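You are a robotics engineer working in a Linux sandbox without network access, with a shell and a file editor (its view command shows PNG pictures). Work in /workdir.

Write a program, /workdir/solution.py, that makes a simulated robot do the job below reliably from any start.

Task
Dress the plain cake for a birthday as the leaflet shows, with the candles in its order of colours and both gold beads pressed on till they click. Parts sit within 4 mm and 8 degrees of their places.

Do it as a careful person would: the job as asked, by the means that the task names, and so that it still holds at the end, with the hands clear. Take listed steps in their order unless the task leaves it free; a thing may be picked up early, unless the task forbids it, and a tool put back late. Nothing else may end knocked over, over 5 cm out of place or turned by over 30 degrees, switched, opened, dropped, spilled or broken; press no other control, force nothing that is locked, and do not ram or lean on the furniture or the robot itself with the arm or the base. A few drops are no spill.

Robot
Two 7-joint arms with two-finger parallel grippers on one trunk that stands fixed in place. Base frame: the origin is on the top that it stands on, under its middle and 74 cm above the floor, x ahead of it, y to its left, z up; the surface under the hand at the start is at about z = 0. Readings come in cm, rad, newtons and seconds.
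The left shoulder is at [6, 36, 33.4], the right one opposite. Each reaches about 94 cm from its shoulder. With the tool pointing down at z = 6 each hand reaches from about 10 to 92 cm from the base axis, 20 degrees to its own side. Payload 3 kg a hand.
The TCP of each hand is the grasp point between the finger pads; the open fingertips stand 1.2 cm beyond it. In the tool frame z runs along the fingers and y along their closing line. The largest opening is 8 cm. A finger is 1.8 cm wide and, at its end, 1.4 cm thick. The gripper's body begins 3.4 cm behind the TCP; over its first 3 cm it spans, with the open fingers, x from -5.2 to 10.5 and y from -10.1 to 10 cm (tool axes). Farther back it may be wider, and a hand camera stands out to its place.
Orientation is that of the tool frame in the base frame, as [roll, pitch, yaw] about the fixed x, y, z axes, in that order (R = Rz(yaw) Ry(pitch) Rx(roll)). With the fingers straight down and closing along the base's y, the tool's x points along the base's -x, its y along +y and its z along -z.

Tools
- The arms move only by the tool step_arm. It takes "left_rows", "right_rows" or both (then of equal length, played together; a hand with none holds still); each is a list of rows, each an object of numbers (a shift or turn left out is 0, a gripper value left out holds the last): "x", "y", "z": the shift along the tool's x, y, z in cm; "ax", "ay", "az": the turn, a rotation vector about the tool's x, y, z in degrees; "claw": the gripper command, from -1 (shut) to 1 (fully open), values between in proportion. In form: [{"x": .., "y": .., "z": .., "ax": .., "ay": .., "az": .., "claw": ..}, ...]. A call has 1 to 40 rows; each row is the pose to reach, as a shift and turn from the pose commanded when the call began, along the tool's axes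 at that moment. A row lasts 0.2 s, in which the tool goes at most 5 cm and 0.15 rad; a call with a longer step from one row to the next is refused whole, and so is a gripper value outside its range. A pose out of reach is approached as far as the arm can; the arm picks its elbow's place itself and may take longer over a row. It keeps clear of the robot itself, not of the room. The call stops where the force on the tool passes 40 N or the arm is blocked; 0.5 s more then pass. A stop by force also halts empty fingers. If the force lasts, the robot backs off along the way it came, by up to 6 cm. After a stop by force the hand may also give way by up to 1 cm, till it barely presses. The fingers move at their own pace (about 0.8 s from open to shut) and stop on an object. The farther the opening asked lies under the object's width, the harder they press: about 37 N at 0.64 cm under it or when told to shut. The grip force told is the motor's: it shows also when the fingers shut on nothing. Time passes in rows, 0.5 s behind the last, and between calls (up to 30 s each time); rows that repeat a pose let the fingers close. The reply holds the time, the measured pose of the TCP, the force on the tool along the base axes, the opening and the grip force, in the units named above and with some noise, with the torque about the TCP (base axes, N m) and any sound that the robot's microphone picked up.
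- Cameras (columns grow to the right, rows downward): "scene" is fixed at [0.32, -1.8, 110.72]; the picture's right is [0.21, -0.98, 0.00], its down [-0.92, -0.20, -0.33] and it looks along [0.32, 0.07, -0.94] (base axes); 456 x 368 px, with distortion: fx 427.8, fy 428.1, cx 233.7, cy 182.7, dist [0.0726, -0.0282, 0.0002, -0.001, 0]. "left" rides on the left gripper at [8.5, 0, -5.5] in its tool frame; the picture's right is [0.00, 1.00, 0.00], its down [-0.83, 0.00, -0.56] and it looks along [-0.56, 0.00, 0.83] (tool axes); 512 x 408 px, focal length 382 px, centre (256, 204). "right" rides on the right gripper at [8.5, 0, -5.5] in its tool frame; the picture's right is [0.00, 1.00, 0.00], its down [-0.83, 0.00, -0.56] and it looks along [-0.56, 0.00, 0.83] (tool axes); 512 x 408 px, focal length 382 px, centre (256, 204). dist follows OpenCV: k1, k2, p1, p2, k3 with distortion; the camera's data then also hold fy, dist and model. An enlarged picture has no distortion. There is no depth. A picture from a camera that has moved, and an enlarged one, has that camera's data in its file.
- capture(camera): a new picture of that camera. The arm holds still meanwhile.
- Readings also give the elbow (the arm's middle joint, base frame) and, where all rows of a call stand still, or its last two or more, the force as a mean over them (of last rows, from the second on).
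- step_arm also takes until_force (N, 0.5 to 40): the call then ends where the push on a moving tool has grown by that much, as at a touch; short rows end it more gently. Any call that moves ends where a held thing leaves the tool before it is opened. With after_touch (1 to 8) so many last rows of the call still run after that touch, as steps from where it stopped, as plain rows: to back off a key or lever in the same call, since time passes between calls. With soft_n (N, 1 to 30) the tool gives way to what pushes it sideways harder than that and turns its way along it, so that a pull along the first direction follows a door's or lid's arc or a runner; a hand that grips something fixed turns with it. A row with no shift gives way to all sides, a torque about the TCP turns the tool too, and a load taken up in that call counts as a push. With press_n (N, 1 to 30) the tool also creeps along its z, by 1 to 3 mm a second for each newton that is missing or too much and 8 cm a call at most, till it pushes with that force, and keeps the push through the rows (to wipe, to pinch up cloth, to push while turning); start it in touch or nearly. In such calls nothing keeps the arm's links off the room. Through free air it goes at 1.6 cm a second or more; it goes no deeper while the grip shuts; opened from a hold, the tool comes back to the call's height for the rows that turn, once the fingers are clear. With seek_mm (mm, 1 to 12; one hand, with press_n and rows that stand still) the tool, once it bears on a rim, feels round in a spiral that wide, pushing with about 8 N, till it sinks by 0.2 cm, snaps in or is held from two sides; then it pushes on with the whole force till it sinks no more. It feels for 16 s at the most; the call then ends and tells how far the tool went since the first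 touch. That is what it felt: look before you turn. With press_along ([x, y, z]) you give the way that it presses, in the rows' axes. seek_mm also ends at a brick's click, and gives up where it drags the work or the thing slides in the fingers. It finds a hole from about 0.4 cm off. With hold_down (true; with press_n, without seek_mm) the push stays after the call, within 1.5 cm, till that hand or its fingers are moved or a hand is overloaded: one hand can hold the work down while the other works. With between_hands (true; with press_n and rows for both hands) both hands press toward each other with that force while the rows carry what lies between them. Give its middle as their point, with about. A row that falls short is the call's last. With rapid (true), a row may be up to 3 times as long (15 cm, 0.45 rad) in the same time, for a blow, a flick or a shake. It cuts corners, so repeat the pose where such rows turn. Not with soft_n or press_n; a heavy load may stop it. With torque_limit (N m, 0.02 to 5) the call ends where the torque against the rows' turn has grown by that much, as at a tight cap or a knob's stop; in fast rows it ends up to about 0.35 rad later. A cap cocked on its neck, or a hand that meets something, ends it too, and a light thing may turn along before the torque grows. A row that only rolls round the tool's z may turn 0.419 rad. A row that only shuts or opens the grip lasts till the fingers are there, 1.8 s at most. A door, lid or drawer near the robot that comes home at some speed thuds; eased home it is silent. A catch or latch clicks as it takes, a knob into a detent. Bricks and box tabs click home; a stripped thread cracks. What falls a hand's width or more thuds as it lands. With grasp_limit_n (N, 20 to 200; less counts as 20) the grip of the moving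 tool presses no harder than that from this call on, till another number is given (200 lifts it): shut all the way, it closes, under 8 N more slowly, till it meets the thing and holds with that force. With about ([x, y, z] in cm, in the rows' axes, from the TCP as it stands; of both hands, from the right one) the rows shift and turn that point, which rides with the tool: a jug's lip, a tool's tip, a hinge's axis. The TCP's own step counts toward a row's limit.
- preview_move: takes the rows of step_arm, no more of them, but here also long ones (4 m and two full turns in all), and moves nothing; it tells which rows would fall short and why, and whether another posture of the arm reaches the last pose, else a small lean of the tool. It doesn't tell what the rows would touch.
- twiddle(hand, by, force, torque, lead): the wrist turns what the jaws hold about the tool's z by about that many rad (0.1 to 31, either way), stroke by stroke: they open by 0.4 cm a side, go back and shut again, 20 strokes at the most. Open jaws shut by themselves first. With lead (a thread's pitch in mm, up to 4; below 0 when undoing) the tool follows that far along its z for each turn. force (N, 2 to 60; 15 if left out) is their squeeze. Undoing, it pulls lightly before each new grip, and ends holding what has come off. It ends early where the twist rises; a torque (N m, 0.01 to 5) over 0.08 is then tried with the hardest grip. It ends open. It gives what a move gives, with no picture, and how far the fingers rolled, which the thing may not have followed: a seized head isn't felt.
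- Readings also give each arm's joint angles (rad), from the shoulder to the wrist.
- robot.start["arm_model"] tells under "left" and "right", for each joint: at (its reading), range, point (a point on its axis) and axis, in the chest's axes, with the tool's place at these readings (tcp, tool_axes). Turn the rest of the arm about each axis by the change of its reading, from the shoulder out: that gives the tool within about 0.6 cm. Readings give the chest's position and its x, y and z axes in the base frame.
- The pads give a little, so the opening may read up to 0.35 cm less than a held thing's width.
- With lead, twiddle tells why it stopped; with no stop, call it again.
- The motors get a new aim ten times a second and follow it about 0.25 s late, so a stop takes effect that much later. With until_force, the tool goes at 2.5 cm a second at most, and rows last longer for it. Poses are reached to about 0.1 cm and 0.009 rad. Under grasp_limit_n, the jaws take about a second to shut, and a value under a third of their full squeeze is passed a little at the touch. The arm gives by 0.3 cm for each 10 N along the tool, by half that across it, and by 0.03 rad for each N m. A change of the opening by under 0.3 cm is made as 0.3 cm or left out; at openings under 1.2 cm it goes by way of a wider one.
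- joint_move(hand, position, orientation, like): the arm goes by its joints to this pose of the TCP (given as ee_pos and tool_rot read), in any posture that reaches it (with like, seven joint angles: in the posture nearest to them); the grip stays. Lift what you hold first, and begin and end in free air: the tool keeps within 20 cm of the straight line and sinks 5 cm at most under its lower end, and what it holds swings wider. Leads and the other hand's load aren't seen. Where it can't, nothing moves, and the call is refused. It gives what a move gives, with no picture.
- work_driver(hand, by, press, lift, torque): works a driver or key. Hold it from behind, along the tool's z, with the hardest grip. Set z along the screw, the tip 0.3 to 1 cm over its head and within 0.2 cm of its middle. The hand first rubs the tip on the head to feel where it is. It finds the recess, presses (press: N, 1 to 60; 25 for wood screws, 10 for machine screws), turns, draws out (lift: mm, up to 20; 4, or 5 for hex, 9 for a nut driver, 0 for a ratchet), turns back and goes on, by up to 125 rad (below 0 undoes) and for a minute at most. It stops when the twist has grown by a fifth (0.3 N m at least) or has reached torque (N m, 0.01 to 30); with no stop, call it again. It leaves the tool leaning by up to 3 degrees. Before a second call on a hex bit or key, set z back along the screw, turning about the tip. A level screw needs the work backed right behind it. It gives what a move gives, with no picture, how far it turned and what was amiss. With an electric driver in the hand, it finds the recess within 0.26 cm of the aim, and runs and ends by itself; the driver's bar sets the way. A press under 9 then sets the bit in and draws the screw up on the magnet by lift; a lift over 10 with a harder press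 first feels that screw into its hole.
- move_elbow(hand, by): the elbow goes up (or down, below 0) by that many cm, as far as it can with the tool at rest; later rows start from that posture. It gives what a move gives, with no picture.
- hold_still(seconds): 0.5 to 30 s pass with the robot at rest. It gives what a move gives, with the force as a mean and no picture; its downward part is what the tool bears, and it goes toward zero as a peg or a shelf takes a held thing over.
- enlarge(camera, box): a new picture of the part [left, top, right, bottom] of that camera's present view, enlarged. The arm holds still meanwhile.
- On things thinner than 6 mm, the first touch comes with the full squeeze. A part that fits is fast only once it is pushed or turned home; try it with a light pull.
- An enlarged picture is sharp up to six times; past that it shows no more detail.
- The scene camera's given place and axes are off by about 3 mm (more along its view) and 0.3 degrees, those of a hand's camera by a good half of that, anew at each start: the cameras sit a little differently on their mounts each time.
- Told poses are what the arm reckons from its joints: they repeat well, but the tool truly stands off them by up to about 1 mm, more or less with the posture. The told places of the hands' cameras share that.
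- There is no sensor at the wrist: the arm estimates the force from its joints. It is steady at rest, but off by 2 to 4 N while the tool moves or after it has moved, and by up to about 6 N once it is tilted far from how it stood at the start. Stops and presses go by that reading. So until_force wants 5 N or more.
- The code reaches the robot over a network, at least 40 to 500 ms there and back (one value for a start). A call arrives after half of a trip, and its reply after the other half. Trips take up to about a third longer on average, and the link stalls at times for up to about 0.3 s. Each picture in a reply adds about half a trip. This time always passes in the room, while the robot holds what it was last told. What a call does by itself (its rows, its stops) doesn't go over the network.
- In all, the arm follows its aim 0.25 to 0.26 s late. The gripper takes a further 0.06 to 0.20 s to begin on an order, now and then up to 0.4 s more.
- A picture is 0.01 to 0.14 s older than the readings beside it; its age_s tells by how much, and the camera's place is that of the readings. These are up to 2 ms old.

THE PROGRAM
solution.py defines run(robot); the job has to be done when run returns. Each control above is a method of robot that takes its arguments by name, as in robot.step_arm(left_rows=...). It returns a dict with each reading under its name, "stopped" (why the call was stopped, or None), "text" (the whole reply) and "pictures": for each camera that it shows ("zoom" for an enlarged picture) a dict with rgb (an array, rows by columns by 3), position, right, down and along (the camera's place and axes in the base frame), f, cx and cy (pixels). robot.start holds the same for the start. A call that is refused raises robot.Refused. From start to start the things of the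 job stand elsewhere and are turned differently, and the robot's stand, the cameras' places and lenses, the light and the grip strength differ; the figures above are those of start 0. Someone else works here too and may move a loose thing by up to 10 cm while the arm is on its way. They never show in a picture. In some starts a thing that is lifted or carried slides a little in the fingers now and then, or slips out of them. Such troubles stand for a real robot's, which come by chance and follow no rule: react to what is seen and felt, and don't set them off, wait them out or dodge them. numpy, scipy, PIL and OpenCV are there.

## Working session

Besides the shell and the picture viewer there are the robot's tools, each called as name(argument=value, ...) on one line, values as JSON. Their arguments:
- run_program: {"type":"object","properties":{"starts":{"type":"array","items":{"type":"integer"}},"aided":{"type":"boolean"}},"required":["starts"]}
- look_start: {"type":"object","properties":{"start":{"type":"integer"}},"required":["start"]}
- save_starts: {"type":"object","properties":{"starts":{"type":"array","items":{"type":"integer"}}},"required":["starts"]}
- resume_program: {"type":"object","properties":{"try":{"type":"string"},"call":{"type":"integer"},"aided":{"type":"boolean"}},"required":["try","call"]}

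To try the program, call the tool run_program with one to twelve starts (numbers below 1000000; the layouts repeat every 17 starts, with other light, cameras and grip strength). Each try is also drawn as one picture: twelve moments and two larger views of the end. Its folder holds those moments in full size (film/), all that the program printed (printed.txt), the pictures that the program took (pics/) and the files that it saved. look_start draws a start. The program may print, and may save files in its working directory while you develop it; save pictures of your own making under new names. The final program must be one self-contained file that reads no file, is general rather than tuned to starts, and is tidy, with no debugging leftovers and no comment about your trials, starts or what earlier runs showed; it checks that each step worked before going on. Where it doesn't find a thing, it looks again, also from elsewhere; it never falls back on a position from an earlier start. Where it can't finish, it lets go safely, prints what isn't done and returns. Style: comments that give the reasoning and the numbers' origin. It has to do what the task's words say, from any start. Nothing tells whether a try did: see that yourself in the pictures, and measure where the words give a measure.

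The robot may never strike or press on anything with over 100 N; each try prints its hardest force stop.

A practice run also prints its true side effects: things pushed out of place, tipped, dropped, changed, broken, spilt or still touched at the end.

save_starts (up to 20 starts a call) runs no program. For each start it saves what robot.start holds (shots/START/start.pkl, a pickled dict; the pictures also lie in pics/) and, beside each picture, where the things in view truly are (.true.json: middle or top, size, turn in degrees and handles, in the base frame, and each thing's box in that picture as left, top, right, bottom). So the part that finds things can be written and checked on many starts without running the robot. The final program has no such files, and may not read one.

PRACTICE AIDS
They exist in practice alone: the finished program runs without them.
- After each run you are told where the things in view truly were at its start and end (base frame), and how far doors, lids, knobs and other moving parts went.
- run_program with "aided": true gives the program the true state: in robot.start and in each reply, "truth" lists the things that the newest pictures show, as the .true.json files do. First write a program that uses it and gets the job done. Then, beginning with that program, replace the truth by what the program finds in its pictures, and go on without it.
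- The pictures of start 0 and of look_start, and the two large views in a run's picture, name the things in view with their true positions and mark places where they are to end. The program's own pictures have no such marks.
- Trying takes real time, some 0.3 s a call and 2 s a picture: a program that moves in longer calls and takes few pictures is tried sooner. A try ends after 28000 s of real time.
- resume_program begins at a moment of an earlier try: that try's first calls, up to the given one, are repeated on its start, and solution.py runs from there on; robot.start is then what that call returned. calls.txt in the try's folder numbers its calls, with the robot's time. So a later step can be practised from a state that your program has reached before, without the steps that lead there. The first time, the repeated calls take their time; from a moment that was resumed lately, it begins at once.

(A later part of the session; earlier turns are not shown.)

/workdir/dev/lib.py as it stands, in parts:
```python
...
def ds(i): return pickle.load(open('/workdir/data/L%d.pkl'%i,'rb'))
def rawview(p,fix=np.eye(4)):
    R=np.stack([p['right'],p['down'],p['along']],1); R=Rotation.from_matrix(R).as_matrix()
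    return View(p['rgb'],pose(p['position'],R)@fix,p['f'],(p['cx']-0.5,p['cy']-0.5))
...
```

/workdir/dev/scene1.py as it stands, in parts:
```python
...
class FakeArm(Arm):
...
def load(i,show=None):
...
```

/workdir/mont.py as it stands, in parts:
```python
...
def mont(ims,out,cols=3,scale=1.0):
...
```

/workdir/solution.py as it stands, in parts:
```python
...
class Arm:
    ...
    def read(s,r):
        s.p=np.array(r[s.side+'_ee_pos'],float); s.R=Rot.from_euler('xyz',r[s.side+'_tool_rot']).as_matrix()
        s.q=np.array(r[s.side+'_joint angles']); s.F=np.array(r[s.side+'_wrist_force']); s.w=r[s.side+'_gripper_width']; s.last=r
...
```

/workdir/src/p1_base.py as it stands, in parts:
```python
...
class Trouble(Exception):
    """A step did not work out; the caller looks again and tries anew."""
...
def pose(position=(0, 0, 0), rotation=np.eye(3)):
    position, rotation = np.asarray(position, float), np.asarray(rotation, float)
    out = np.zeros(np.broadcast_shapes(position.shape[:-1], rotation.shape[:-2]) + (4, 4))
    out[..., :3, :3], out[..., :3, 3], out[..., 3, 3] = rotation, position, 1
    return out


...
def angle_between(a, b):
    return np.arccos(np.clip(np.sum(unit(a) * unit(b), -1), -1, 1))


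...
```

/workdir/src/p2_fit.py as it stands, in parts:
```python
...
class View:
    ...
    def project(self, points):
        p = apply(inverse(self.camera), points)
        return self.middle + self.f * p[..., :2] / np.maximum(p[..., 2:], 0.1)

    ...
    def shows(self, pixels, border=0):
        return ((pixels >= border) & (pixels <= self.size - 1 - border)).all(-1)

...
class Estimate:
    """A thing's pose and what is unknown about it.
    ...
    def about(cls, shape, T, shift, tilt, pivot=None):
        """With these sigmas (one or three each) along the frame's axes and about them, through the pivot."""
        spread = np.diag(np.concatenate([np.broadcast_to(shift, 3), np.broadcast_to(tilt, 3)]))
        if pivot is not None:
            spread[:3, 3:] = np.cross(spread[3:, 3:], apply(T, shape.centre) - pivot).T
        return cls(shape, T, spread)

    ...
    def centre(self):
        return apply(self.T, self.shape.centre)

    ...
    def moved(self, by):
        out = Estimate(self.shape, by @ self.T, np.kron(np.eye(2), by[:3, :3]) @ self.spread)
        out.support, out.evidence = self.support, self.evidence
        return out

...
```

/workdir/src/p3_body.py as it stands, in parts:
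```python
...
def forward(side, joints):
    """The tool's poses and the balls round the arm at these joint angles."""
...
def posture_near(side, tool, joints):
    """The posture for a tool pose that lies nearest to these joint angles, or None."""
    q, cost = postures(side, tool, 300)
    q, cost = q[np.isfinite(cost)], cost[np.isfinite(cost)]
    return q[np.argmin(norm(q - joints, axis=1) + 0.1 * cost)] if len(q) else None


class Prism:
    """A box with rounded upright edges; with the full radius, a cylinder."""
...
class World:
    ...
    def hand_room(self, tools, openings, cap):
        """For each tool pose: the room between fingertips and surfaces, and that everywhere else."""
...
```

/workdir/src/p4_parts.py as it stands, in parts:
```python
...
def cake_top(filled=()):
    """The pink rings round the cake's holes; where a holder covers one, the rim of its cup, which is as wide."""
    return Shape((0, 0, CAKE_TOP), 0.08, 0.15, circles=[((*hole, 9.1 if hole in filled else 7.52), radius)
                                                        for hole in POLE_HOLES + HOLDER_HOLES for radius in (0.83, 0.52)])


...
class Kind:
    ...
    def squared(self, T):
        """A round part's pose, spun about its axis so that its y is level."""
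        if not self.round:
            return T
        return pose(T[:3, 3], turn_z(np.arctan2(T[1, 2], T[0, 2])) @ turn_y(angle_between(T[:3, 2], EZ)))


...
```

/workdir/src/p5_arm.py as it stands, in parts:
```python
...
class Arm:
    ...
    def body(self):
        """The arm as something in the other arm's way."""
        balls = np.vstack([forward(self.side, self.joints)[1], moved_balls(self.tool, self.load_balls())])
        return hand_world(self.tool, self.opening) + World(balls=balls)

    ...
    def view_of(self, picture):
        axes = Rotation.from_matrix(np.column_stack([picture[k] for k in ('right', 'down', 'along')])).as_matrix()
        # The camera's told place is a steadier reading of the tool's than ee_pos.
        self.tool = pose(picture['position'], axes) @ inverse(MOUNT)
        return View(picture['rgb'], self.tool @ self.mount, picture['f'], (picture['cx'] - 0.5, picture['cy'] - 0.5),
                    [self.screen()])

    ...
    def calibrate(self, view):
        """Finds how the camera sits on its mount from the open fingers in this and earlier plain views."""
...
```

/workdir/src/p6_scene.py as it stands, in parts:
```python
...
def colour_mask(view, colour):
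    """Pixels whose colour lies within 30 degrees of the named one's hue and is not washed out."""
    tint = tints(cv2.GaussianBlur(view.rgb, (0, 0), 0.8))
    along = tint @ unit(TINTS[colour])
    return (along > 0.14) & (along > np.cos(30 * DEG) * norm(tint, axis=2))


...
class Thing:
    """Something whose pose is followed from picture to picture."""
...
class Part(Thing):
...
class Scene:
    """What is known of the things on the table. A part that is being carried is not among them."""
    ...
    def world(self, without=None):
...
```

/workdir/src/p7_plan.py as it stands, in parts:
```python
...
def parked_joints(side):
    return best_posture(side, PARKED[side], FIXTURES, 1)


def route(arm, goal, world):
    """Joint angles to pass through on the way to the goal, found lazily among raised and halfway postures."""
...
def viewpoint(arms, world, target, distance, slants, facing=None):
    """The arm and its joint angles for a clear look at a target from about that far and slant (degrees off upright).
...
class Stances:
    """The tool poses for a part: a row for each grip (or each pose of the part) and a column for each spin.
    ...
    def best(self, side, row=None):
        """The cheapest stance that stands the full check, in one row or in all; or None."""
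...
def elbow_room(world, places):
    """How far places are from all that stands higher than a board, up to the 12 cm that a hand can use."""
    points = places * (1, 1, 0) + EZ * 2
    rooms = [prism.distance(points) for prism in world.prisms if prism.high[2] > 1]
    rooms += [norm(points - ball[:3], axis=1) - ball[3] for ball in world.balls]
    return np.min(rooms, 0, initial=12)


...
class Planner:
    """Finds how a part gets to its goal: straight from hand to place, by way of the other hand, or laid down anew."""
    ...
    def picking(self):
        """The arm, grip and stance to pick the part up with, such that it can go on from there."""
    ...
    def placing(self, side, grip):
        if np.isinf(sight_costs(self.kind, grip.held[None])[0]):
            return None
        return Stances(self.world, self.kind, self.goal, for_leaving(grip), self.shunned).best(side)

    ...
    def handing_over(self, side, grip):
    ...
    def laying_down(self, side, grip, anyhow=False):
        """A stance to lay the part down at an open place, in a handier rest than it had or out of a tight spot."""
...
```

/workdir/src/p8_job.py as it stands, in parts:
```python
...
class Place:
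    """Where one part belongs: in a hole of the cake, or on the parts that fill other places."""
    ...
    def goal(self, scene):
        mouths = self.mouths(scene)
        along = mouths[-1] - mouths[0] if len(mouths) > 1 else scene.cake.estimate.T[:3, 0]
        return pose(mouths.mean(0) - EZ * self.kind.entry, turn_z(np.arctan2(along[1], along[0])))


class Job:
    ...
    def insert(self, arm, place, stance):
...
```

```bash
cd /workdir; cat src/p8_job.py
```

```text
# ---------------------------------------------------------------- the job

class Place:
    """Where one part belongs: in a hole of the cake, or on the parts that fill other places."""

    def __init__(self, name, kind, colour=None, hole=None, on=()):
        self.name, self.kind, self.colour, self.hole, self.on = name, kind, colour or kind.colours[0], hole, on
        self.part = None

    def marks(self, scene):
        """The things whose poses fix this place."""
        return [place.part for place in self.on] or [scene.cake]

    def mouths(self, scene):
        """The points at which the part first meets what takes it."""
        if self.on:
            return np.array([apply(part.estimate.T, EZ * part.kind.shape.solids[0].high[2])
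                             for part in self.marks(scene)])
        return apply(scene.cake.estimate.T, [(*self.hole, CAKE_TOP)])

    def goal(self, scene):
        mouths = self.mouths(scene)
        along = mouths[-1] - mouths[0] if len(mouths) > 1 else scene.cake.estimate.T[:3, 0]
        return pose(mouths.mean(0) - EZ * self.kind.entry, turn_z(np.arctan2(along[1], along[0])))


class Job:
    # Places on the table to look down on. The first three show its middle and both sides; the rest, its fringes.
    OUTLOOKS = [np.array((x, y, 0.0)) for x, y in ((36, 0), (36, -30), (36, 30), (22, -12), (22, 12), (48, -42),
                                                   (48, 42), (24, -54), (24, 54), (44, 0))]
    ROUNDS = 14     # steps (picks, hand-overs, tries to place) that one part may take

    def __init__(self, robot):
        self.arms = {side: Arm(robot, side) for side in SHOULDER}
        self.scene, self.places, self.shunned = Scene(), [], []
        self.last_seen, self.cake_in_doubt = None, False

    # ------------------------------------------------------------ getting about

    def travel(self, arm, joints, make_room=True):
        """Takes an arm through free air; the other one first gets out of its way."""
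        other = self.arms[OTHER[arm.side]]
        if make_room and not other.part:
            self.travel(other, parked_joints(other.side), make_room=False)
        if np.abs(arm.joints - joints).max() < 0.03:
            return
        for stop in route(arm, joints, self.scene.world() + other.body()):
            arm.swing(stop)
            self.check_load(arm)
        arm.rest()
        self.check_load(arm)

    def check_load(self, arm):
        """If the part has slipped out, it is noted as lying somewhere below the hand."""
        if arm.has_lost():
            part = arm.let_go(arm.grip.opening)
            self.lose(part, part.estimate.centre)
            raise Trouble(f'the {part.kind.name} slipped out of the hand')

    def lose(self, part, near):
        self.scene.parts = [other for other in self.scene.parts if other is not part]
        self.last_seen = self.scene.surface(near)

    def go_look(self, target, distance, slants, facing=None, without=None):
        """Brings a free hand's camera to look at a target, and returns that arm."""
        free = [arm for arm in self.arms.values() if not arm.part]
        arm, joints = viewpoint(free, self.scene.world(without), target, distance, slants, facing)
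        self.travel(arm, joints)
        return arm

    # ------------------------------------------------------------ finding things

    def find_leaflet(self):
        """Finds the leaflet, which stands at the back of the table, and returns the candles' colours in its order."""
        for y in (0, 20, -20, 40, -40):
            arm = self.go_look(np.array([56, y, 12.0]), 50, (42, 35), facing=np.pi)
            view = arm.picture()
            arm.calibrate(view)
            guesses = [Estimate.about(LEAFLET, pose((x, y + dy, 0.8), turn_z((yaw - 90) * DEG) @ turn(EX * LEAFLET_LEAN)),
                                      (1, 2.5, 0.1), (0.005, 0.005, 2 * DEG))
                       for x in range(40, 59, 3) for dy in (-16, -8, 0, 8, 16) for yaw in (-8, -4, 0, 4, 8)]
            self.scene.leaflet = fit = best_fits(guesses, view, 6)[0]
            drawn = apply(fit.T, DRAWN_CANDLES)
            if fit.support > 0.6 and view.shows(view.project(drawn), 20).all():
                view = arm.picture(drawn, 8)
                fit = fit.loosened(0.1).fitted([view])
                stroke = np.outer(np.linspace(-0.5, 0.5, 11), EY)
                readings = []
                # The strokes are 4 mm wide, so a few sideways shifts are tried and the clearest reading is kept.
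                for shift in np.linspace(-0.2, 0.2, 9):
                    seen = np.array([tint_at(view, apply(fit.T, at + stroke + EX * shift)) for at in DRAWN_CANDLES])
                    match = (seen - seen.mean(0)) @ unit([TINTS[colour] for colour in CANDLE_COLOURS]).T
                    order = linear_sum_assignment(-match)[1]
                    readings.append((match[range(5), order].min(), [CANDLE_COLOURS[i] for i in order]))
                clarity, order = max(readings)
                if clarity > 0.1:
                    return order
            self.scene.leaflet = None
        raise Trouble('the leaflet could not be read')

    def look_for_cake(self, arm, view):
        middle = rosette_ring(view)
        return self.scene.fit_cake(arm.picture([middle + EZ * CAKE_TOP], 9), middle)

    def find_cake_again(self):
        for place in [self.scene.cake.estimate.centre] + self.OUTLOOKS[:3]:
            arm = self.go_look(place, 50, (0, 15, 30))
            if self.look_for_cake(arm, arm.picture()):
                return
        raise Trouble('the cake cannot be found')

    def survey(self):
        """Finds the cake, the tray and the boards with what stands in their racks."""
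        self.scene.boards = {}
        for count, place in enumerate(self.OUTLOOKS):
            if count >= 3 and self.scene.cake and len(self.scene.boards) == len(BOARDS):
                return
            arm = self.go_look(place, 55, (0, 10, 20))
            view = arm.picture()
            arm.calibrate(view)
            self.scene.note_trays(view)
            if not self.scene.cake:
                self.look_for_cake(arm, view)
            for T, half in patches(view, 'teal', 0.8, 400):
                if half.min() > 11 and all(norm(T[:3, 3] - known[:3, 3]) > 10 for known in self.scene.boards.values()):
                    self.scene.fit_board(arm.picture([T[:3, 3]], 16), T)
        if not self.scene.cake:
            raise Trouble('the cake cannot be found')

    def missing(self):
        """The kind and colour of each part that the job needs and whose whereabouts are not known."""
        wanted = [(place.kind, place.colour) for place in self.places]
        for part in self.scene.parts + [arm.part for arm in self.arms.values() if arm.part]:
            if (part.kind, part.colour) in wanted:
                wanted.remove((part.kind, part.colour))
        return wanted

    def search(self, outlooks):
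        """Looks down from one place after another till no loose part is missing."""
        for place, height, slants in outlooks:
            if not self.missing():
                return
            try:
                arm = self.go_look(place, height, slants)
            except Trouble:
                continue
            view = arm.picture()
            self.scene.note_trays(view)
            for colour in dict.fromkeys(colour for _, colour in self.missing()):
                for spot in itertools.islice(self.scene.spots(view, colour), 8):
                    kinds = dict.fromkeys(kind for kind, wanted in self.missing() if wanted == colour)
                    if not kinds:
                        break
                    self.examine(arm, spot, kinds, colour)

    def examine(self, arm, spot, kinds, colour):
        view = arm.picture([spot + EZ], 2.5 * max(kind.shape.reach for kind in kinds))
        fit, kind = max(((self.scene.identify(view, kind, spot)[0], kind) for kind in kinds),
                        key=lambda entry: entry[0].evidence)
        apart = all(norm(part.estimate.centre - fit.centre) > 1 for part in self.scene.parts)
        if fit.support > 0.5 and fit.evidence > 0 and apart:
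            self.scene.parts.append(Part(kind, colour, fit))

    def search_everywhere(self, near=None):
        close = [] if near is None else [(near, 42, (0, 10, 20)), (near, 36, (35, 25))]
        self.search(close + [(place, 55, (0, 10, 20)) for place in self.OUTLOOKS[1:3][::-1] + self.OUTLOOKS])

    def study(self, part):
        """Makes sure how a loose part lies: from above, then aslant till one reading stands out."""
        kind, centre = part.kind, part.estimate.centre
        distance = 20 + 1.5 * kind.shape.reach
        arm = self.go_look(centre, distance, (0, 10, 20, 30), without=part)
        view = arm.picture([centre], kind.shape.reach + 2.5)
        rivals = self.scene.identify(view, kind, self.scene.surface(centre), part)
        for turned in (0, 2, -2) if rivals[0].support > 0.45 else ():
            T = rivals[0].T
            # A banner is looked at from its flat side, anything else from its foot's.
            side = -T[:3, 2] if kind.round else T[:3, 1] * np.sign(T[:3, 1] @ (view.eye - rivals[0].centre + EX))
            facing = np.arctan2(side[1], side[0]) + turned if turned or np.hypot(*side[:2]) > 0.4 else None
            arm = self.go_look(rivals[0].centre, distance, (40, 30, 50, 20), facing, part)
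            view = arm.picture([rivals[0].centre], kind.shape.reach + 1.5)
            rivals = best_fits([rival.loosened(0.12, 2 * DEG) for rival in rivals], view, 5, self.scene.screens(part))
            unlike = [rival for rival in rivals if angle_between(rival.T[:3, 2], rivals[0].T[:3, 2]) > 15 * DEG
                      and (kind.round or abs(rival.T[:3, 2] @ rivals[0].T[:3, 2]) < 0.9)]
            if rivals[0].support > 0.5 and all(rivals[0].evidence > rival.evidence + 1 for rival in unlike):
                break
        if rivals[0].support < 0.45:
            self.lose(part, centre)
            raise Trouble(f'the {kind.name} is no longer where it was')
        part.estimate, part.eye = rivals[0], view.eye
        if kind is BANNER and not reads_upright(view, part.estimate):
            part.estimate.T = part.estimate.T @ pose(2 * kind.shape.centre, turn_y(np.pi))

    # ------------------------------------------------------------ handling a part

    def pick(self, part, place):
        if not part.racked:
            self.study(part)
        kind = part.kind
        part.origin = part.estimate.T
        part.crowded = elbow_room(self.scene.world(part), part.estimate.centre[None])[0] < 7
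        side, grip, stance = Planner(self.scene, part, place.goal(self.scene), self.shunned).picking()
        arm = self.arms[side]
        self.travel(arm, stance.joints)
        arm.open_to(grip.opening)
        try:
            for above in (1.5, 0):
                view = arm.picture(apply(part.estimate.T, kind.shape.box), 1)
                if not part.follow(view, self.scene.screens(part), (0.3, 4 * DEG)):
                    part.racked = False
                    raise Trouble(f'the {kind.name} has moved')
                target = aim(stance.tool, kind, part.estimate.T, grip.held)
                self.keep_to_plan(arm, target, stance, grip.opening, part)
                arm.reach(shifted(target, EZ * max(above, 0.5 * (arm.tool[2, 3] - target[2, 3] > 8) * above)))
            part.racked = False
            arm.shut_on(part, grip)
            self.scene.parts.remove(part)
        except Trouble:
            self.shunned.append((side, stance.tool))
            arm.open_to(grip.opening)
            raise
        finally:
            arm.rise(max(stance.tool[2, 3] + stance.rise - arm.tool[2, 3], 0))
        self.check_load(arm)

    def keep_to_plan(self, arm, target, stance, opening, part=None):
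        """A corrected pose may differ a little from the planned one, as long as the hand still has room."""
        shift = norm(target[:3, 3] - stance.tool[:3, 3])
        twist = Rotation.from_matrix(target[:3, :3].T @ stance.tool[:3, :3]).magnitude()
        tips, rest = self.scene.world(part).hand_room(shifted(target, EZ * 0.15)[None], opening, 1)[:, 0]
        if shift > 1 or twist > 12 * DEG or tips <= 0 or rest < -0.05:
            raise Trouble(f'the {arm.side} hand needs a new plan')

    def see_load(self, arm, view, screens):
        """Measures how the part sits in the fingers now; it may have slid or turned between the pads."""
        self.check_load(arm)
        pivot, held = EZ * 0.3, arm.held
        guesses = [held.loosened(0.01, 0.1 * DEG).favoured(0.5)]
        for angle in (-20, -10, 0, 10, 20):
            T = pose(pivot, turn_y(angle * DEG)) @ shifted(held.T, -pivot)
            guesses.append(Estimate.about(held.shape, T, (0.3, 0.02, 0.3), np.array([0.5, 5, 0.5]) * DEG, pivot))
        fit = best_fits([guess.moved(arm.tool) for guess in guesses], view, 4, screens)[0]
        if fit.support > 0.35:
            arm.held = fit.moved(inverse(arm.tool))
        return fit.support > 0.35

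    def hand_over(self, giver, meeting):
        taker, part, grip = self.arms[OTHER[giver.side]], giver.part, meeting.grip
        self.travel(giver, meeting.giver)
        taker.open_to(grip.opening)
        self.travel(taker, meeting.taker, make_room=False)
        giver.rest()
        self.check_load(giver)
        part.estimate, start = giver.held.moved(giver.tool).loosened(0.1), taker.tool
        try:
            for short in (2, 0):
                view = taker.picture(apply(part.estimate.T, part.kind.shape.box), 1)
                if not part.follow(view, [giver.screen()], (0.4, 8 * DEG)):
                    raise Trouble(f'the {part.kind.name} is not to be seen in the other hand')
                giver.held = part.estimate.moved(inverse(giver.tool))
                target = aim(start, part.kind, part.estimate.T, grip.held)
                if hand_world(giver.tool, giver.opening).hand_room(target[None], grip.opening, 1).min() <= 0:
                    raise Trouble('the hands need a new plan')
                taker.reach(target @ pose(-EZ * short), guard=12)
            taker.shut_on(part, grip)
        except Trouble:
            taker.open_to(grip.opening)
            taker.glide(start)
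            giver.rest()
            raise
        giver.let_go(giver.grip.opening)
        giver.glide(giver.tool @ pose(-EZ * BACK), 1.0)
        self.travel(giver, parked_joints(giver.side), make_room=False)

    def lay_down(self, arm, stance):
        self.travel(arm, stance.joints)
        # The guard ends the way down if the part meets the table early.
        arm.reach(shifted(stance.tool, EZ * 1.5))
        arm.glide(stance.tool, 0.2, guard=6)
        self.check_load(arm)
        self.scene.parts.append(arm.let_go(for_leaving(arm.grip).opening))
        arm.rise(stance.rise)

    def line_up(self, arm, place, stance):
        """Brings the part to just over its place, watching both in the same picture. Returns the tool's pose at home."""
        kind = place.kind
        for gap in (2.0, 0.4, 0.4, 0.4):
            points = np.vstack([place.mouths(self.scene), apply(arm.tool @ arm.held.T, kind.shape.box)])
            view = arm.picture(points, 1.5) if place.on else arm.picture()
            if not self.see_load(arm, view, self.scene.screens()):
                raise Trouble(f'the {kind.name} is not to be seen in the hand')
            for mark in place.marks(self.scene):
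                screens = self.scene.screens(mark) + [(kind.shape, arm.tool @ arm.held.T)]
                if not mark.follow(view, screens, (0.3, 1.5 * DEG)) and gap > 1:
                    self.cake_in_doubt = True
                    raise Trouble(f'the place of the {place.name} is not where it was')
            home = aim(stance.tool, kind, place.goal(self.scene), arm.held.T)
            self.keep_to_plan(arm, home, stance, arm.grip.width + 0.8)
            over = shifted(home, EZ * (kind.entry + gap))
            miss = apply(over @ arm.held.T, np.zeros(3)) - apply(arm.tool @ arm.held.T, np.zeros(3))
            if gap < 1 and norm(miss[:2]) < 0.06 and abs(miss[2]) < 0.2:
                break
            arm.reach(over, 1.0)
        return home

    def press_bead(self, arm, home):
        """Pushes the bead down its pole a millimetre at a time till it clicks."""
        idle, start, pushed = arm.force[2], arm.tool, 0
        clicked = False
        while not clicked and arm.force[2] - idle < 32 and pushed < 3.0:
            step = 0.12 if arm.force[2] - idle > 4 or arm.tool[2, 3] < home[2, 3] + 0.6 else 0.25
            reply = arm.glide(shifted(arm.tool, -EZ * step))
            clicked, pushed = 'snap' in reply['text'] or 'click' in reply['text'], pushed + step
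            # A push that builds up while the bead is still high means that it sits on the pole's end.
            if arm.force[2] - idle > 8 and arm.tool[2, 3] > home[2, 3] + BEAD.entry - 0.3:
                break
        # The arm is a spring: it is eased back before the fingers open.
        arm.rise(max(pushed - (start[2, 3] - arm.tool[2, 3]), 0))
        return clicked

    def push_home(self, arm, kind, home):
        """Lowers a loosely fitting part, the first bit slowly. Once it is well in, it may slide the rest by itself."""
        for left, step, guard in ((kind.entry - 0.5, 0.08, 6), (0.3 if kind is BANNER else 0.08, 0.25, 8)):
            if arm.glide(shifted(home, EZ * left), step, guard)['stopped']:
                break
        return arm.tool[2, 3] - home[2, 3] < 0.5 * kind.entry

    def insert(self, arm, place, stance):
        self.travel(arm, stance.joints)
        kind = place.kind
        try:
            home = self.line_up(arm, place, stance)
            went_in = self.press_bead(arm, home) if kind is BEAD else self.push_home(arm, kind, home)
            self.check_load(arm)
            if not went_in:
                raise Trouble(f'the {place.name} did not go in')
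            part = arm.let_go(arm.grip.width + 0.8)
            self.scene.parts.append(part)
        finally:
            arm.rise(max(stance.tool[2, 3] + stance.rise - arm.tool[2, 3], 0))
        part.estimate = Estimate.about(kind.shape, place.goal(self.scene), (0.05, 0.05, 0.15), DEG)
        if not self.sits(arm, part, place):
            raise Trouble(f'the {place.name} does not sit right')
        place.part, part.place = part, place

    def sits(self, arm, part, place):
        """Whether a new picture shows the part within the task's 4 mm and 8 degrees of its place, with some to spare."""
        view = arm.picture(apply(part.estimate.T, part.kind.shape.box), 1.5)
        if not part.follow(view, self.scene.screens(part), (0.3, 3 * DEG)):
            return False
        goal = place.goal(self.scene)
        return (norm(part.estimate.centre - apply(goal, part.kind.shape.centre)) < 0.35
                and angle_between(part.estimate.T[:3, 2], EZ) < 7 * DEG)

    def fill(self, place):
        """Gets one place filled, deciding anew after each step from what is known then."""
        for _ in range(self.ROUNDS):
            try:
                self.advance(place)
            except Trouble as trouble:
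                print(f'{place.name}: {trouble}')
            if place.part:
                return
        raise Trouble(f'the {place.name} could not be put in place')

    def advance(self, place):
        if self.cake_in_doubt:
            self.cake_in_doubt = False
            self.find_cake_again()
        arm = next((arm for arm in self.arms.values() if arm.part), None)
        if arm is None:
            if (place.kind, place.colour) in self.missing():
                self.search_everywhere(self.last_seen)
            parts = [part for part in self.scene.parts
                     if not part.place and (part.kind, part.colour) == (place.kind, place.colour)]
            if not parts:
                raise Trouble('it cannot be found')
            goal = place.goal(self.scene)[:3, 3]
            part = min(parts, key=lambda part: (part.failures, norm(part.estimate.centre - goal)))
            part.failures += 1
            return self.pick(part, place)
        planner = Planner(self.scene, arm.part, place.goal(self.scene), self.shunned)
        grip = arm.grip._replace(held=arm.held.T)
        if stance := planner.placing(arm.side, grip):
            self.shunned.append((arm.side, stance.tool))
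            self.insert(arm, place, stance)
        elif meeting := planner.handing_over(arm.side, grip):
            self.hand_over(arm, meeting)
        elif stance := planner.laying_down(arm.side, grip) or planner.laying_down(arm.side, grip, anyhow=True):
            self.lay_down(arm, stance)
        else:
            raise Trouble('there is no way on with this grip')

    # ------------------------------------------------------------ the whole

    def dress_cake(self):
        for arm in self.arms.values():
            arm.rise(14)
        colours = self.find_leaflet()
        poles = [Place(f'{side} pole', POLE, hole=hole) for side, hole in zip(('left', 'right'), POLE_HOLES)]
        holders = [Place(f'holder {i + 1}', HOLDER, hole=hole) for i, hole in enumerate(HOLDER_HOLES)]
        candles = [Place(f'{colour} candle', CANDLE, colour, on=[holder]) for colour, holder in zip(colours, holders)]
        beads = [Place(f'bead on the {pole.name}', BEAD, on=[pole]) for pole in poles]
        # The leaflet's order. Within a step, the tight places beside the poles come first.
        self.places = (poles + [Place('banner', BANNER, on=poles)] + beads
                       + [row[i] for row in (holders, candles) for i in (0, 4, 1, 3, 2)])
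        self.survey()
        self.search_everywhere()
        for place in self.places:
            self.shunned = []
            self.fill(place)

    def finish(self):
        for arm in self.arms.values():
            self.travel(arm, parked_joints(arm.side), make_room=False)


def run(robot):
    job = Job(robot)
    try:
        job.dress_cake()
    except Trouble as trouble:
        print('Stopped:', trouble)
    job.finish()
```

View /workdir/start0/pics/000_scene.png

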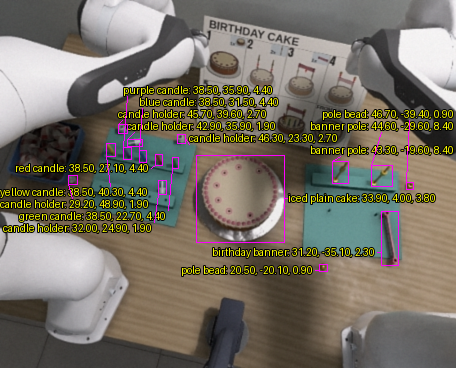

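```bash
cd /workdir; cat dev/lib.py dev/scene1.py rep.py last.sh mont.py; ls runs | tail -5; ls runs/$(ls runs | tail -1)
```

```text
import sys,glob,pickle,time,os
sys.path.insert(0,'/workdir'); sys.path.insert(0,'/workdir/dev')
from mont import mont
for _f in sorted(glob.glob('/workdir/src/p*.py')): exec(compile(open(_f).read(),_f,'exec'))
np.set_printoptions(precision=3, suppress=True, linewidth=150)
def ds(i): return pickle.load(open('/workdir/data/L%d.pkl'%i,'rb'))
def rawview(p,fix=np.eye(4)):
    R=np.stack([p['right'],p['down'],p['along']],1); R=Rotation.from_matrix(R).as_matrix()
    return View(p['rgb'],pose(p['position'],R)@fix,p['f'],(p['cx']-0.5,p['cy']-0.5))
def loadpic(f):
    import json
    d=json.load(open(f[:-4]+'.json')); d={k:(np.array(v) if isinstance(v,list) else v) for k,v in d.items()}
    d['rgb']=cv2.imread(f)[:,:,::-1].copy(); return d
def draw(view,ests,screens=(),k=1,crop=None,text=None):
    im=np.ascontiguousarray(view.rgb[:,:,::-1])
    im=cv2.resize(im,None,fx=k,fy=k,interpolation=cv2.INTER_CUBIC)
    for e in (ests if isinstance(ests,list) else [ests]):
        _,px,n,w,_=e.in_view(view,screens)
        for p in px: cv2.circle(im,tuple(np.round(((p+.5)*k-.5)*16).astype(int)),16,(0,0,255),-1,cv2.LINE_AA,4)
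    if crop:
        c=(view.project(e.centre)+.5)*k
        im=cv2.getRectSubPix(im,(crop,crop),(float(round(c[0]))+.5*(1-crop%2),float(round(c[1]))+.5*(1-crop%2)))
    if text: cv2.putText(im,text,(2,12),0,0.42,(255,0,0),1)
    return im
def lastrun():
    return sorted(glob.glob('/workdir/runs/*'),key=lambda s:int(os.path.basename(s).split('_')[0]))[-1]
from lib import *
class FakeArm(Arm):
    def __init__(s): s.mount,s.finger_views,s.opening,s.part=MOUNT,[],8.0,None
def load(i,show=None):
    data,seen=ds(i); A={s:FakeArm() for s in SHOULDER}
    for d in data:
        if d['tag']=='survey': A[d['side']].calibrate(A[d['side']].view_of(d['pic']))
    V=lambda d:A[d['side']].view_of(d['pic'])
    S=[V(d) for d in data if d['tag']=='survey']; sc=Scene(); log=[]
    view=V([d for d in data if d['tag']=='leaflet'][0]); y=0; t=time.time()
    guesses = [Estimate.about(LEAFLET, pose((x, y + dy, 0.8), turn_z((yaw - 90) * DEG) @ turn(EX * LEAFLET_LEAN)),(1, 2.5, 0.1), (0.005, 0.005, 2 * DEG)) for x in range(40, 59, 3) for dy in (-16, -8, 0, 8, 16) for yaw in (-8, -4, 0, 4, 8)]
    sc.leaflet=fit=best_fits(guesses,view,6)[0]; log.append('leaf %s s%.2f %.1fs'%(fit.T[:2,3].round(1),fit.support,time.time()-t))
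    stroke = np.outer(np.linspace(-0.5, 0.5, 11), EY); readings = []
    for shift in np.linspace(-0.2, 0.2, 9):
        s_ = np.array([tint_at(view, apply(fit.T, at + stroke + EX * shift)) for at in DRAWN_CANDLES])
        match = (s_ - s_.mean(0)) @ unit([TINTS[colour] for colour in CANDLE_COLOURS]).T
        order = linear_sum_assignment(-match)[1]
        readings.append((match[range(5), order].min(), ''.join(CANDLE_COLOURS[i][0] for i in order)))
    log.append('%.2f %s'%max(readings))
    T={}
    for (n,c),t in seen.items(): T.setdefault(n,[]).append(t)
    m=rosette_ring(S[2]); c=T['iced plain cake'][0]
    ok=sc.fit_cake(V([d for d in data if d['tag']=='cake'][0]),m)
    log.append('cake %s %s'%((m-c['centre'])[:2].round(1),ok and '%.1f'%((np.arctan2(sc.cake.estimate.T[1,0],sc.cake.estimate.T[0,0])/DEG-c['yaw']+180)%360-180)))
    for v in S[::-1]:
        sc.note_trays(v)
        for P,half in patches(v,'teal',0.8,400):
            if half.min()>11 and all(norm(P[:3,3]-k[:3,3])>10 for k in sc.boards.values()): sc.fit_board(v,P)
    log.append('boards %s trays %s parts %s'%([int(np.arctan2(P[1,0],P[0,0])/DEG) for P in sc.boards.values()],[(2*t.half[:2]).round().tolist() for t in sc.trays],''.join(p.colour[0] for p in sc.parts)))
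    for colour,name in (('white','candle holder'),('gold','pole bead'),('pink','birthday banner')):
        C=np.array([t['centre'] for t in T[name]]); out=[]; hit=set()
        for v in S:
            o=''
            for p in itertools.islice(sc.spots(v,colour),8):
                d=norm((C-p)[:,:2],axis=1); o+=str(np.argmin(d)) if d.min()<1.5 else '.'
                if d.min()<1.5: hit.add(np.argmin(d))
            out.append(o)
        log.append('|'.join(out)+('' if len(hit)==len(C) else ' MISS'))
    for kind,name in ((HOLDER,'candle holder'),(BEAD,'pole bead'),(BANNER,'birthday banner')):
        for d in data:
            if d['tag'].startswith(name):
                c=np.array(eval(d['tag'][len(name):])); t=seen[(name,tuple(c))]
                f=sc.identify(V(d),kind,sc.surface(c+np.random.randn(3)*.2))[0]; tilt=angle_between(f.T[:3,2],EZ)/DEG
                if abs(tilt-t['tilt'])>12 or norm(f.centre-c)>.4 or f.support<.52: log.append('BAD %s t%d/%d s%.2f d%.1f'%(kind.name,t['tilt'],tilt,f.support,norm(f.centre-c)))
                sc.parts.append(Part(kind,kind.colours[0],f))
    return sc,log
if __name__=='__main__':
    for i in map(int,sys.argv[1:]):
        t=time.time(); sc,log=load(i); print(i,'; '.join(log),'%.0fs'%(time.time()-t))
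        B=[BOARDS.index(b) for b in sc.boards]
        pickle.dump((sc.leaflet.T,sc.cake.estimate.T,list(zip(B,sc.boards.values())),[(t.middle,t.half) for t in sc.trays],[(p.kind.name,p.colour,p.estimate.T,p.racked) for p in sc.parts]),open('data/S%d.pkl'%i,'wb'))
def rep(f,*pairs):
    s=open('/workdir/src/'+f).read() if not f.startswith('dev/') else open('/workdir/'+f).read()
    for a,b in zip(pairs[::2],pairs[1::2]):
        assert s.count(a)==1,(f,s.count(a),a[:70])
        s=s.replace(a,b)
    open(('/workdir/src/' if not f.startswith('dev/') else '/workdir/')+f,'w').write(s)
ls -d /workdir/runs/* | sort -t/ -k4 -n | tail -1
import sys,cv2,numpy as np
def mont(ims,out,cols=3,scale=1.0):
    ims=[cv2.imread(f) if isinstance(f,str) else f for f in ims]
    if scale!=1: ims=[cv2.resize(i,None,fx=scale,fy=scale,interpolation=cv2.INTER_CUBIC if scale>1 else cv2.INTER_AREA) for i in ims]
    h=max(i.shape[0] for i in ims); w=max(i.shape[1] for i in ims)
    rows=(len(ims)+cols-1)//cols
    M=np.zeros((rows*h,cols*w,3),np.uint8)
    for k,i in enumerate(ims):
        M[k//cols*h:k//cols*h+i.shape[0],k%cols*w:k%cols*w+i.shape[1]]=i
    cv2.imwrite(out,M)
if __name__=='__main__':
    out,cols,scale=sys.argv[1],int(sys.argv[2]),float(sys.argv[3])
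    mont(sys.argv[4:],out,cols,scale)
017_start34
019_start36
019_start37
019_start41
019_start45
calls.txt
data.pkl
film
film.png
pics
printed.txt
solution.py
```

```bash
cd /workdir; cat > build.py <<'E'
import sys,glob
s=''.join(open(f).read() for f in sorted(glob.glob('/workdir/src/p*.py')))
if 'dev' in sys.argv: s+='\n\n'+open('/workdir/dev/hooks.py').read()
for a in sys.argv[1:]:
    if a.endswith('.py'): s+='\n\n'+open(a).read()
compile(s,'solution.py','exec')
open('/workdir/solution.py','w').write(s); print(s.count('\n'),'lines')
E
cat > dev/plan1.py <<'E'
from lib import *
KINDS={k.name:k for k in (POLE,BANNER,BEAD,HOLDER,CANDLE)}
def scene(i):
    L,C,B,TR,P=pickle.load(open('data/S%d.pkl'%i,'rb')); sc=Scene()
    sc.leaflet=Estimate.about(LEAFLET,L,.1,.01); sc.cake=Thing(Estimate.about(cake_top(),C,.1,.01))
    sc.boards={BOARDS[b]:T for b,T in B}
    sc.trays=[Prism(m,-h,h,1) for m,h in TR]
    sc.parts=[Part(KINDS[k],c,Estimate.about(KINDS[k].shape,T,.1,.01),r) for k,c,T,r in P]
    return sc
class FA(Arm):
    def __init__(s,side):
        s.side=side; s.part=None; s.opening=8.; s.set(parked_joints(side))
    def set(s,q): s.joints=q; s.tool=forward(s.side,q)[0]
def go(A,sc,side,q,log):
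    o=A[OTHER[side]]
    if not o.part and np.abs(o.joints-parked_joints(o.side)).max()>.03:
        r=route(o,parked_joints(o.side),sc.world()+A[side].body()); o.set(r[-1]); log.append('p%d'%len(r))
    r=route(A[side],q,sc.world()+o.body()); A[side].set(q); log.append('r%d'%len(r))
def sim(i):
    sc=scene(i); A={s:FA(s) for s in SHOULDER}
    colours=CANDLE_COLOURS
    poles = [Place(f'{side} pole', POLE, hole=hole) for side, hole in zip(('left', 'right'), POLE_HOLES)]
    holders = [Place(f'holder {i + 1}', HOLDER, hole=hole) for i, hole in enumerate(HOLDER_HOLES)]
    candles = [Place(f'{colour} candle', CANDLE, colour, on=[holder]) for colour, holder in zip(colours, holders)]
    beads = [Place(f'bead on the {pole.name}', BEAD, on=[pole]) for pole in poles]
    places = (poles + [Place('banner', BANNER, on=poles)] + beads + [row[i] for row in (holders, candles) for i in (0, 4, 1, 3, 2)])
    for pl in places:
        log=[]; t0=time.time(); goal=pl.goal(sc)
        parts=[p for p in sc.parts if not p.place and (p.kind,p.colour)==(pl.kind,pl.colour)]
        part=min(parts,key=lambda p:norm(p.estimate.centre-goal[:3,3])) if parts else Part(pl.kind,pl.colour,None.__class__ and Estimate.about(pl.kind.shape,goal,.1,.01))
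        arm=None
        try:
          if not parts: raise Trouble('none')
          for _ in range(8):
            if arm is None:
                part.origin=part.estimate.T; part.crowded=elbow_room(sc.world(part),part.estimate.centre[None])[0]<7
                log.append('t%d%s'%(angle_between(part.origin[:3,2],EZ)/DEG,'c' if part.crowded else ''))
                if not part.racked:
                    for sl in ((0,10,20,30),(40,30,50,20)):
                        a,q=viewpoint(list(A.values()),sc.world(part),part.estimate.centre,20+1.5*part.kind.shape.reach,sl); go(A,sc,a.side,q,log)
                side,grip,st=Planner(sc,part,goal,[]).picking(); arm=A[side]; go(A,sc,side,st.joints,log)
                log.append('PICK-%s(%d,%d)'%(side[0],angle_between(st.tool[:3,2],-EZ)/DEG,angle_between(grip.held[:3,2],-EZ)/DEG))
                arm.part,arm.grip,arm.held,arm.opening=part,grip,Estimate.about(part.kind.shape,grip.held,.1,.01),float(grip.width); sc.parts.remove(part); part.racked=False
                continue
            P=Planner(sc,part,goal,[])
            if st:=P.placing(arm.side,arm.grip):
                go(A,sc,arm.side,st.joints,log); log.append('PLACE'); arm.part=None; break
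            elif m:=P.handing_over(arm.side,arm.grip):
                go(A,sc,arm.side,m.giver,log); t=A[OTHER[arm.side]]; t.opening=float(m.grip.opening)
                r=route(t,m.taker,sc.world()+arm.body()); log.append('r%d HAND(%d)'%(len(r),angle_between(m.grip.held[:3,2],-EZ)/DEG))
                t.set(posture_near(t.side,forward(t.side,m.taker)[0]@pose(EZ*BACK),m.taker)); t.part,t.grip,t.held,t.opening=part,m.grip,Estimate.about(part.kind.shape,m.grip.held,.1,.01),float(m.grip.width)
                arm.part=None; arm.set(posture_near(arm.side,arm.tool@pose(-EZ*BACK),arm.joints)); arm=t
            elif st:=P.laying_down(arm.side,arm.grip) or P.laying_down(arm.side,arm.grip,True):
                go(A,sc,arm.side,st.joints,log); log.append('LAY'); part.estimate=arm.held.moved(st.tool); sc.parts.append(part); arm.part=None; arm=None
            else: raise Trouble('no way on')
          else: raise Trouble('loop')
        except Trouble as e:
            log.append('!!FAIL %s'%e)
            for a in A.values(): a.part=None; a.set(parked_joints(a.side))
        part.estimate=Estimate.about(pl.kind.shape,goal,.1,.01); part.place,pl.part=pl,part
        if part not in sc.parts: sc.parts.append(part)
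        s=' '.join(l for l in log if l not in('r1','p1'))
        if V or 'FAIL' in s or 'LAY' in s or time.time()-t0>12: print(i,pl.name,s,'%.1fs'%(time.time()-t0),flush=True)
if __name__=='__main__':
    V='v' in sys.argv
    for i in sys.argv[1:]:
        if i.isdigit(): sim(int(i))
E
timeout 550 python3 dev/plan1.py 0 v 2>&1 | tail -30
```

```text
0 left pole t0c PICK-r(0,0) PLACE 6.0s
0 right pole t0c PICK-r(0,0) PLACE 3.0s
0 banner t8c r2 PICK-r(8,0) r2 PLACE 6.7s
0 bead on the left pole t5 r2 r2 !!FAIL no way to take the bead 3.7s
0 bead on the right pole t5c PICK-r(5,10) PLACE 2.6s
0 holder 1 t0c PICK-l(29,30) PLACE 4.1s
0 holder 5 t99c r2 PICK-r(9,90) r3 LAY t99 r2 !!FAIL no way to take the holder 58.1s
0 holder 2 t90c !!FAIL no way to take the holder 1.4s
0 holder 4 t1c PICK-l(19,20) r2 PLACE 3.2s
0 holder 3 t179c r2 !!FAIL no way to take the holder 2.0s
0 red candle t0c PICK-l(9,10) r2 PLACE 3.6s
0 purple candle t0c PICK-l(19,20) r2 PLACE 2.7s
0 yellow candle t0c PICK-l(9,10) PLACE 2.6s
0 blue candle t0c PICK-l(10,10) r2 PLACE 2.8s
0 green candle t0c PICK-l(40,40) r2 PLACE 4.1s
```

```bash
cd /workdir; cat > dev/plan2.py <<'E'
from plan1 import *
sc=scene(int(sys.argv[1]))
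print('leaflet',sc.leaflet.T[:3,3],'trays',[(t.middle[:3,3],t.half) for t in sc.trays])
for part in sc.parts:
    if part.racked: continue
    k=part.kind; g=k.grips; T=part.estimate.T; w=sc.world(part); t=time.time()
    S=Stances(w,k,k.squared(T),g)
    room=w.hand_room(S.tools.reshape(-1,4,4),S.openings.repeat(len(k.spins)),2).reshape(2,-1,len(k.spins))
    fin={s:np.isfinite(c).sum() for s,c in S.costs.items()}
    ok={s:S.best(s) is not None for s in SHOULDER}
    print(k.name,part.estimate.centre.round(1),int(angle_between(T[:3,2],EZ)/DEG),'n',len(g.cost),'free',(room.min(0)>.12).sum(),'tips',(room[0]>.12).sum(),'rest',(room[1]>.12).sum(),fin,ok,'%.1f'%(time.time()-t))
E
python3 dev/plan2.py 0
```

```text
leaflet [52.778  0.054  0.935] trays [(array([35.447, 54.139,  2.8  ]), array([5.445, 8.668, 2.8  ], dtype=float32)), (array([35.864, 63.066,  2.8  ]), array([3.522, 9.164, 2.8  ], dtype=float32))]
holder [42.9 35.7  1.8] 90 n 450 free 0 tips 146 rest 27 {'left': np.int64(0), 'right': np.int64(0)} {'left': False, 'right': False} 0.5
holder [45.6 39.6  2.6] 1 n 450 free 1274 tips 3490 rest 1274 {'left': np.int64(1274), 'right': np.int64(18)} {'left': True, 'right': True} 1.0
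holder [29.2 48.9  1.9] 179 n 450 free 0 tips 0 rest 0 {'left': np.int64(0), 'right': np.int64(0)} {'left': False, 'right': False} 0.8
holder [31.9 24.8  1.8] 99 n 450 free 20 tips 81 rest 37 {'left': np.int64(15), 'right': np.int64(20)} {'left': True, 'right': True} 0.5
holder [46.3 23.2  2.2] 0 n 450 free 697 tips 3294 rest 697 {'left': np.int64(693), 'right': np.int64(687)} {'left': True, 'right': True} 1.3
bead [ 20.5 -20.    0.7] 5 n 288 free 0 tips 0 rest 0 {'left': np.int64(0), 'right': np.int64(0)} {'left': False, 'right': False} 0.0
bead [ 46.8 -39.3   1.2] 5 n 288 free 115 tips 193 rest 243 {'left': np.int64(0), 'right': np.int64(115)} {'left': False, 'right': True} 0.2
banner [ 31.3 -34.8   2.4] 8 n 362 free 94 tips 108 rest 140 {'left': np.int64(91), 'right': np.int64(81)} {'left': True, 'right': True} 0.1
```

```bash
cd /workdir; cat > /tmp/a.py <<'E'
import sys; sys.path.insert(0,'/workdir/dev')
from lib import *
ims=[]
for i in range(17):
    data,seen=ds(i)
    best=None
    for d in data:
        if d['tag']=='survey':
            v=rawview(d['pic']); m=colour_mask(v,'blue').sum()
            if best is None or m>best[0]: best=(m,v)
    v=best[1]
    # rectified top view at z=4
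    L,C,B,TR,P=pickle.load(open('data/S%d.pkl'%i,'rb'))
    if not TR: print(i,'no tray'); continue
    c=np.mean([m[:3,3] for m,h in TR],0)
    x,y=np.meshgrid(np.linspace(15,-15,240),np.linspace(15,-15,240),indexing='ij')
    px=v.project(np.stack([x+c[0],y+c[1],0*x+4],-1)).astype(np.float32)
    im=cv2.remap(v.rgb[:,:,::-1].copy(),px,None,cv2.INTER_CUBIC)
    cv2.putText(im,'%d %.0f %.0f'%(i,c[0],c[1]),(2,12),0,.45,(0,0,255),1); ims.append(im)
mont(ims,'v/a.png',6)
E
python3 /tmp/a.py
```

```text
(no output)
```

View /workdir/v/a.png

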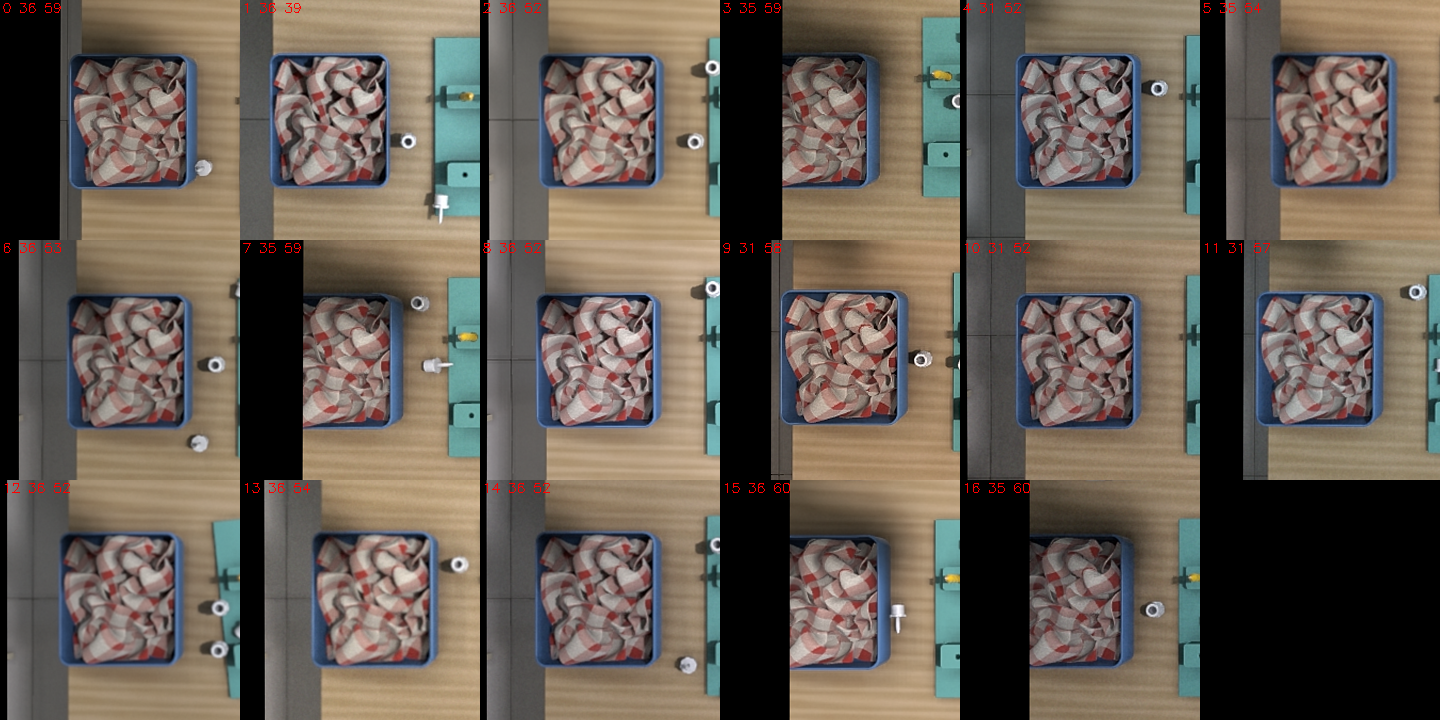

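```bash
cd /workdir; cat > /tmp/a.py <<'E'
import sys; sys.path.insert(0,'/workdir/dev')
from lib import *
for i in (1,4,9):
    data,seen=ds(i)
    L,C,B,TR,P=pickle.load(open('data/S%d.pkl'%i,'rb')); c=np.mean([m[:3,3] for m,h in TR],0)
    print(i,[(d['tag'][:8],d['side'][0],rawview(d['pic']).eye.round()) for d in data if rawview(d['pic']).shows(rawview(d['pic']).project(c-(0,5,0)))])
E
python3 /tmp/a.py
```

```text
1 [('survey', 'l', array([38., 32., 55.])), ('candle h', 'l', array([38., 32., 55.])), ('survey', 'r', array([36.,  2., 55.]))]
4 [('survey', 'l', array([38., 32., 55.])), ('candle h', 'l', array([38., 32., 55.]))]
9 [('survey', 'l', array([38., 32., 55.])), ('candle h', 'l', array([38., 32., 55.]))]
```

```bash
cd /workdir; cat > /tmp/a.py <<'E'
import sys; sys.path.insert(0,'/workdir/dev')
from scene1 import *
data,seen=ds(1); A={s:FakeArm() for s in SHOULDER}
for d in data:
    if d['tag']=='survey': A[d['side']].calibrate(A[d['side']].view_of(d['pic']))
S=[A[d['side']].view_of(d['pic']) for d in data if d['tag']=='survey']
S=[v for v in S if v.eye[1]>-10]; print([v.eye for v in S])
c=(36,39)
x,y=np.meshgrid(np.linspace(12,-12,240),np.linspace(12,-12,240),indexing='ij')
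def rect(v,z): return cv2.remap(v.rgb[:,:,::-1].copy(),v.project(np.stack([x+c[0],y+c[1],0*x+z],-1)).astype(np.float32),None,cv2.INTER_CUBIC)
ims=[]
for z in (4,5,6,7):
    a,b=rect(S[0],z),rect(S[1],z); ims+= [a,b]
ims=ims[::2]+ims[1::2]
zs=np.arange(0,9,.1); sc=[]
for z in zs:
    a,b=[rect(v,z).astype(np.float32) for v in S]; B=lambda t:cv2.GaussianBlur(t,(0,0),5)
    a-=B(a); b-=B(b); sc.append(B((a*b).sum(2))/np.sqrt(B((a*a).sum(2))*B((b*b).sum(2))))
sc=np.array(sc); Z=zs[sc.argmax(0)]; Z[sc.max(0)<.6]=0
print(Z[45:200:10,45:200:10].round(1))
mont(ims,'v/a.png',4,1.3)
E
python3 /tmp/a.py
```

```text
[array([38.027, 32.156, 55.283]), array([35.981,  2.004, 55.114])]
[[0.  0.  0.  0.  1.2 2.7 4.2 5.7 7.2 8.7 3.3 3.4 0.  0.  0.  0. ]
 [0.  0.  0.  0.  1.2 2.7 4.2 5.7 7.2 8.7 0.  0.  0.  0.  0.  0. ]
 [0.  0.  0.  0.  1.2 2.7 4.2 5.7 7.2 8.7 0.  3.3 0.  0.  0.6 0.7]
 [0.  0.  0.  0.  1.2 2.7 4.2 5.7 7.2 8.7 0.  3.3 3.3 0.  0.8 0.1]
 [0.  0.  0.  0.  1.2 2.7 4.2 5.7 7.2 8.6 0.  3.4 3.3 0.  1.3 0.1]
 [0.  0.  0.  0.  1.2 2.7 4.2 5.7 7.2 8.6 0.  3.4 3.4 0.  1.1 0. ]
 [0.  0.  0.  0.  1.2 2.7 4.2 5.7 7.2 8.6 0.  3.4 0.  0.1 0.1 0. ]
 [0.  0.  0.  0.  1.2 2.7 4.2 5.7 7.1 8.6 0.  0.  0.  0.  0.  0.9]
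 [0.  0.  0.  0.  1.2 2.7 4.2 5.7 7.1 8.6 0.  3.4 0.  0.3 0.2 0.6]
 [0.  0.  0.  0.  1.2 2.7 4.2 5.6 7.1 8.6 0.  3.3 0.  3.1 3.1 1.2]
 [0.  0.  0.  0.  1.2 2.7 4.2 5.6 7.1 8.6 0.  0.  3.1 3.1 3.1 1.4]
 [0.  0.  0.  0.  1.2 2.7 4.2 5.6 7.1 8.6 0.  5.6 3.  3.1 3.1 1.5]
 [0.  0.  0.  0.  1.2 2.7 4.1 5.6 7.1 8.6 0.  5.6 5.7 3.1 3.1 1.6]
 [0.  0.  0.  0.  1.2 2.7 4.1 5.6 7.1 8.6 0.  5.7 5.7 0.  1.6 1.4]
 [0.  0.  0.  0.  1.2 2.6 4.1 5.6 7.1 8.6 0.  0.  0.  0.  0.  0. ]
 [0.  0.  0.  0.  1.2 2.6 4.1 5.6 7.1 8.6 0.  3.4 0.  0.  0.  1.2]]/tmp/a.py:18: RuntimeWarning: invalid value encountered in divide
  a-=B(a); b-=B(b); sc.append(B((a*b).sum(2))/np.sqrt(B((a*a).sum(2))*B((b*b).sum(2))))
```

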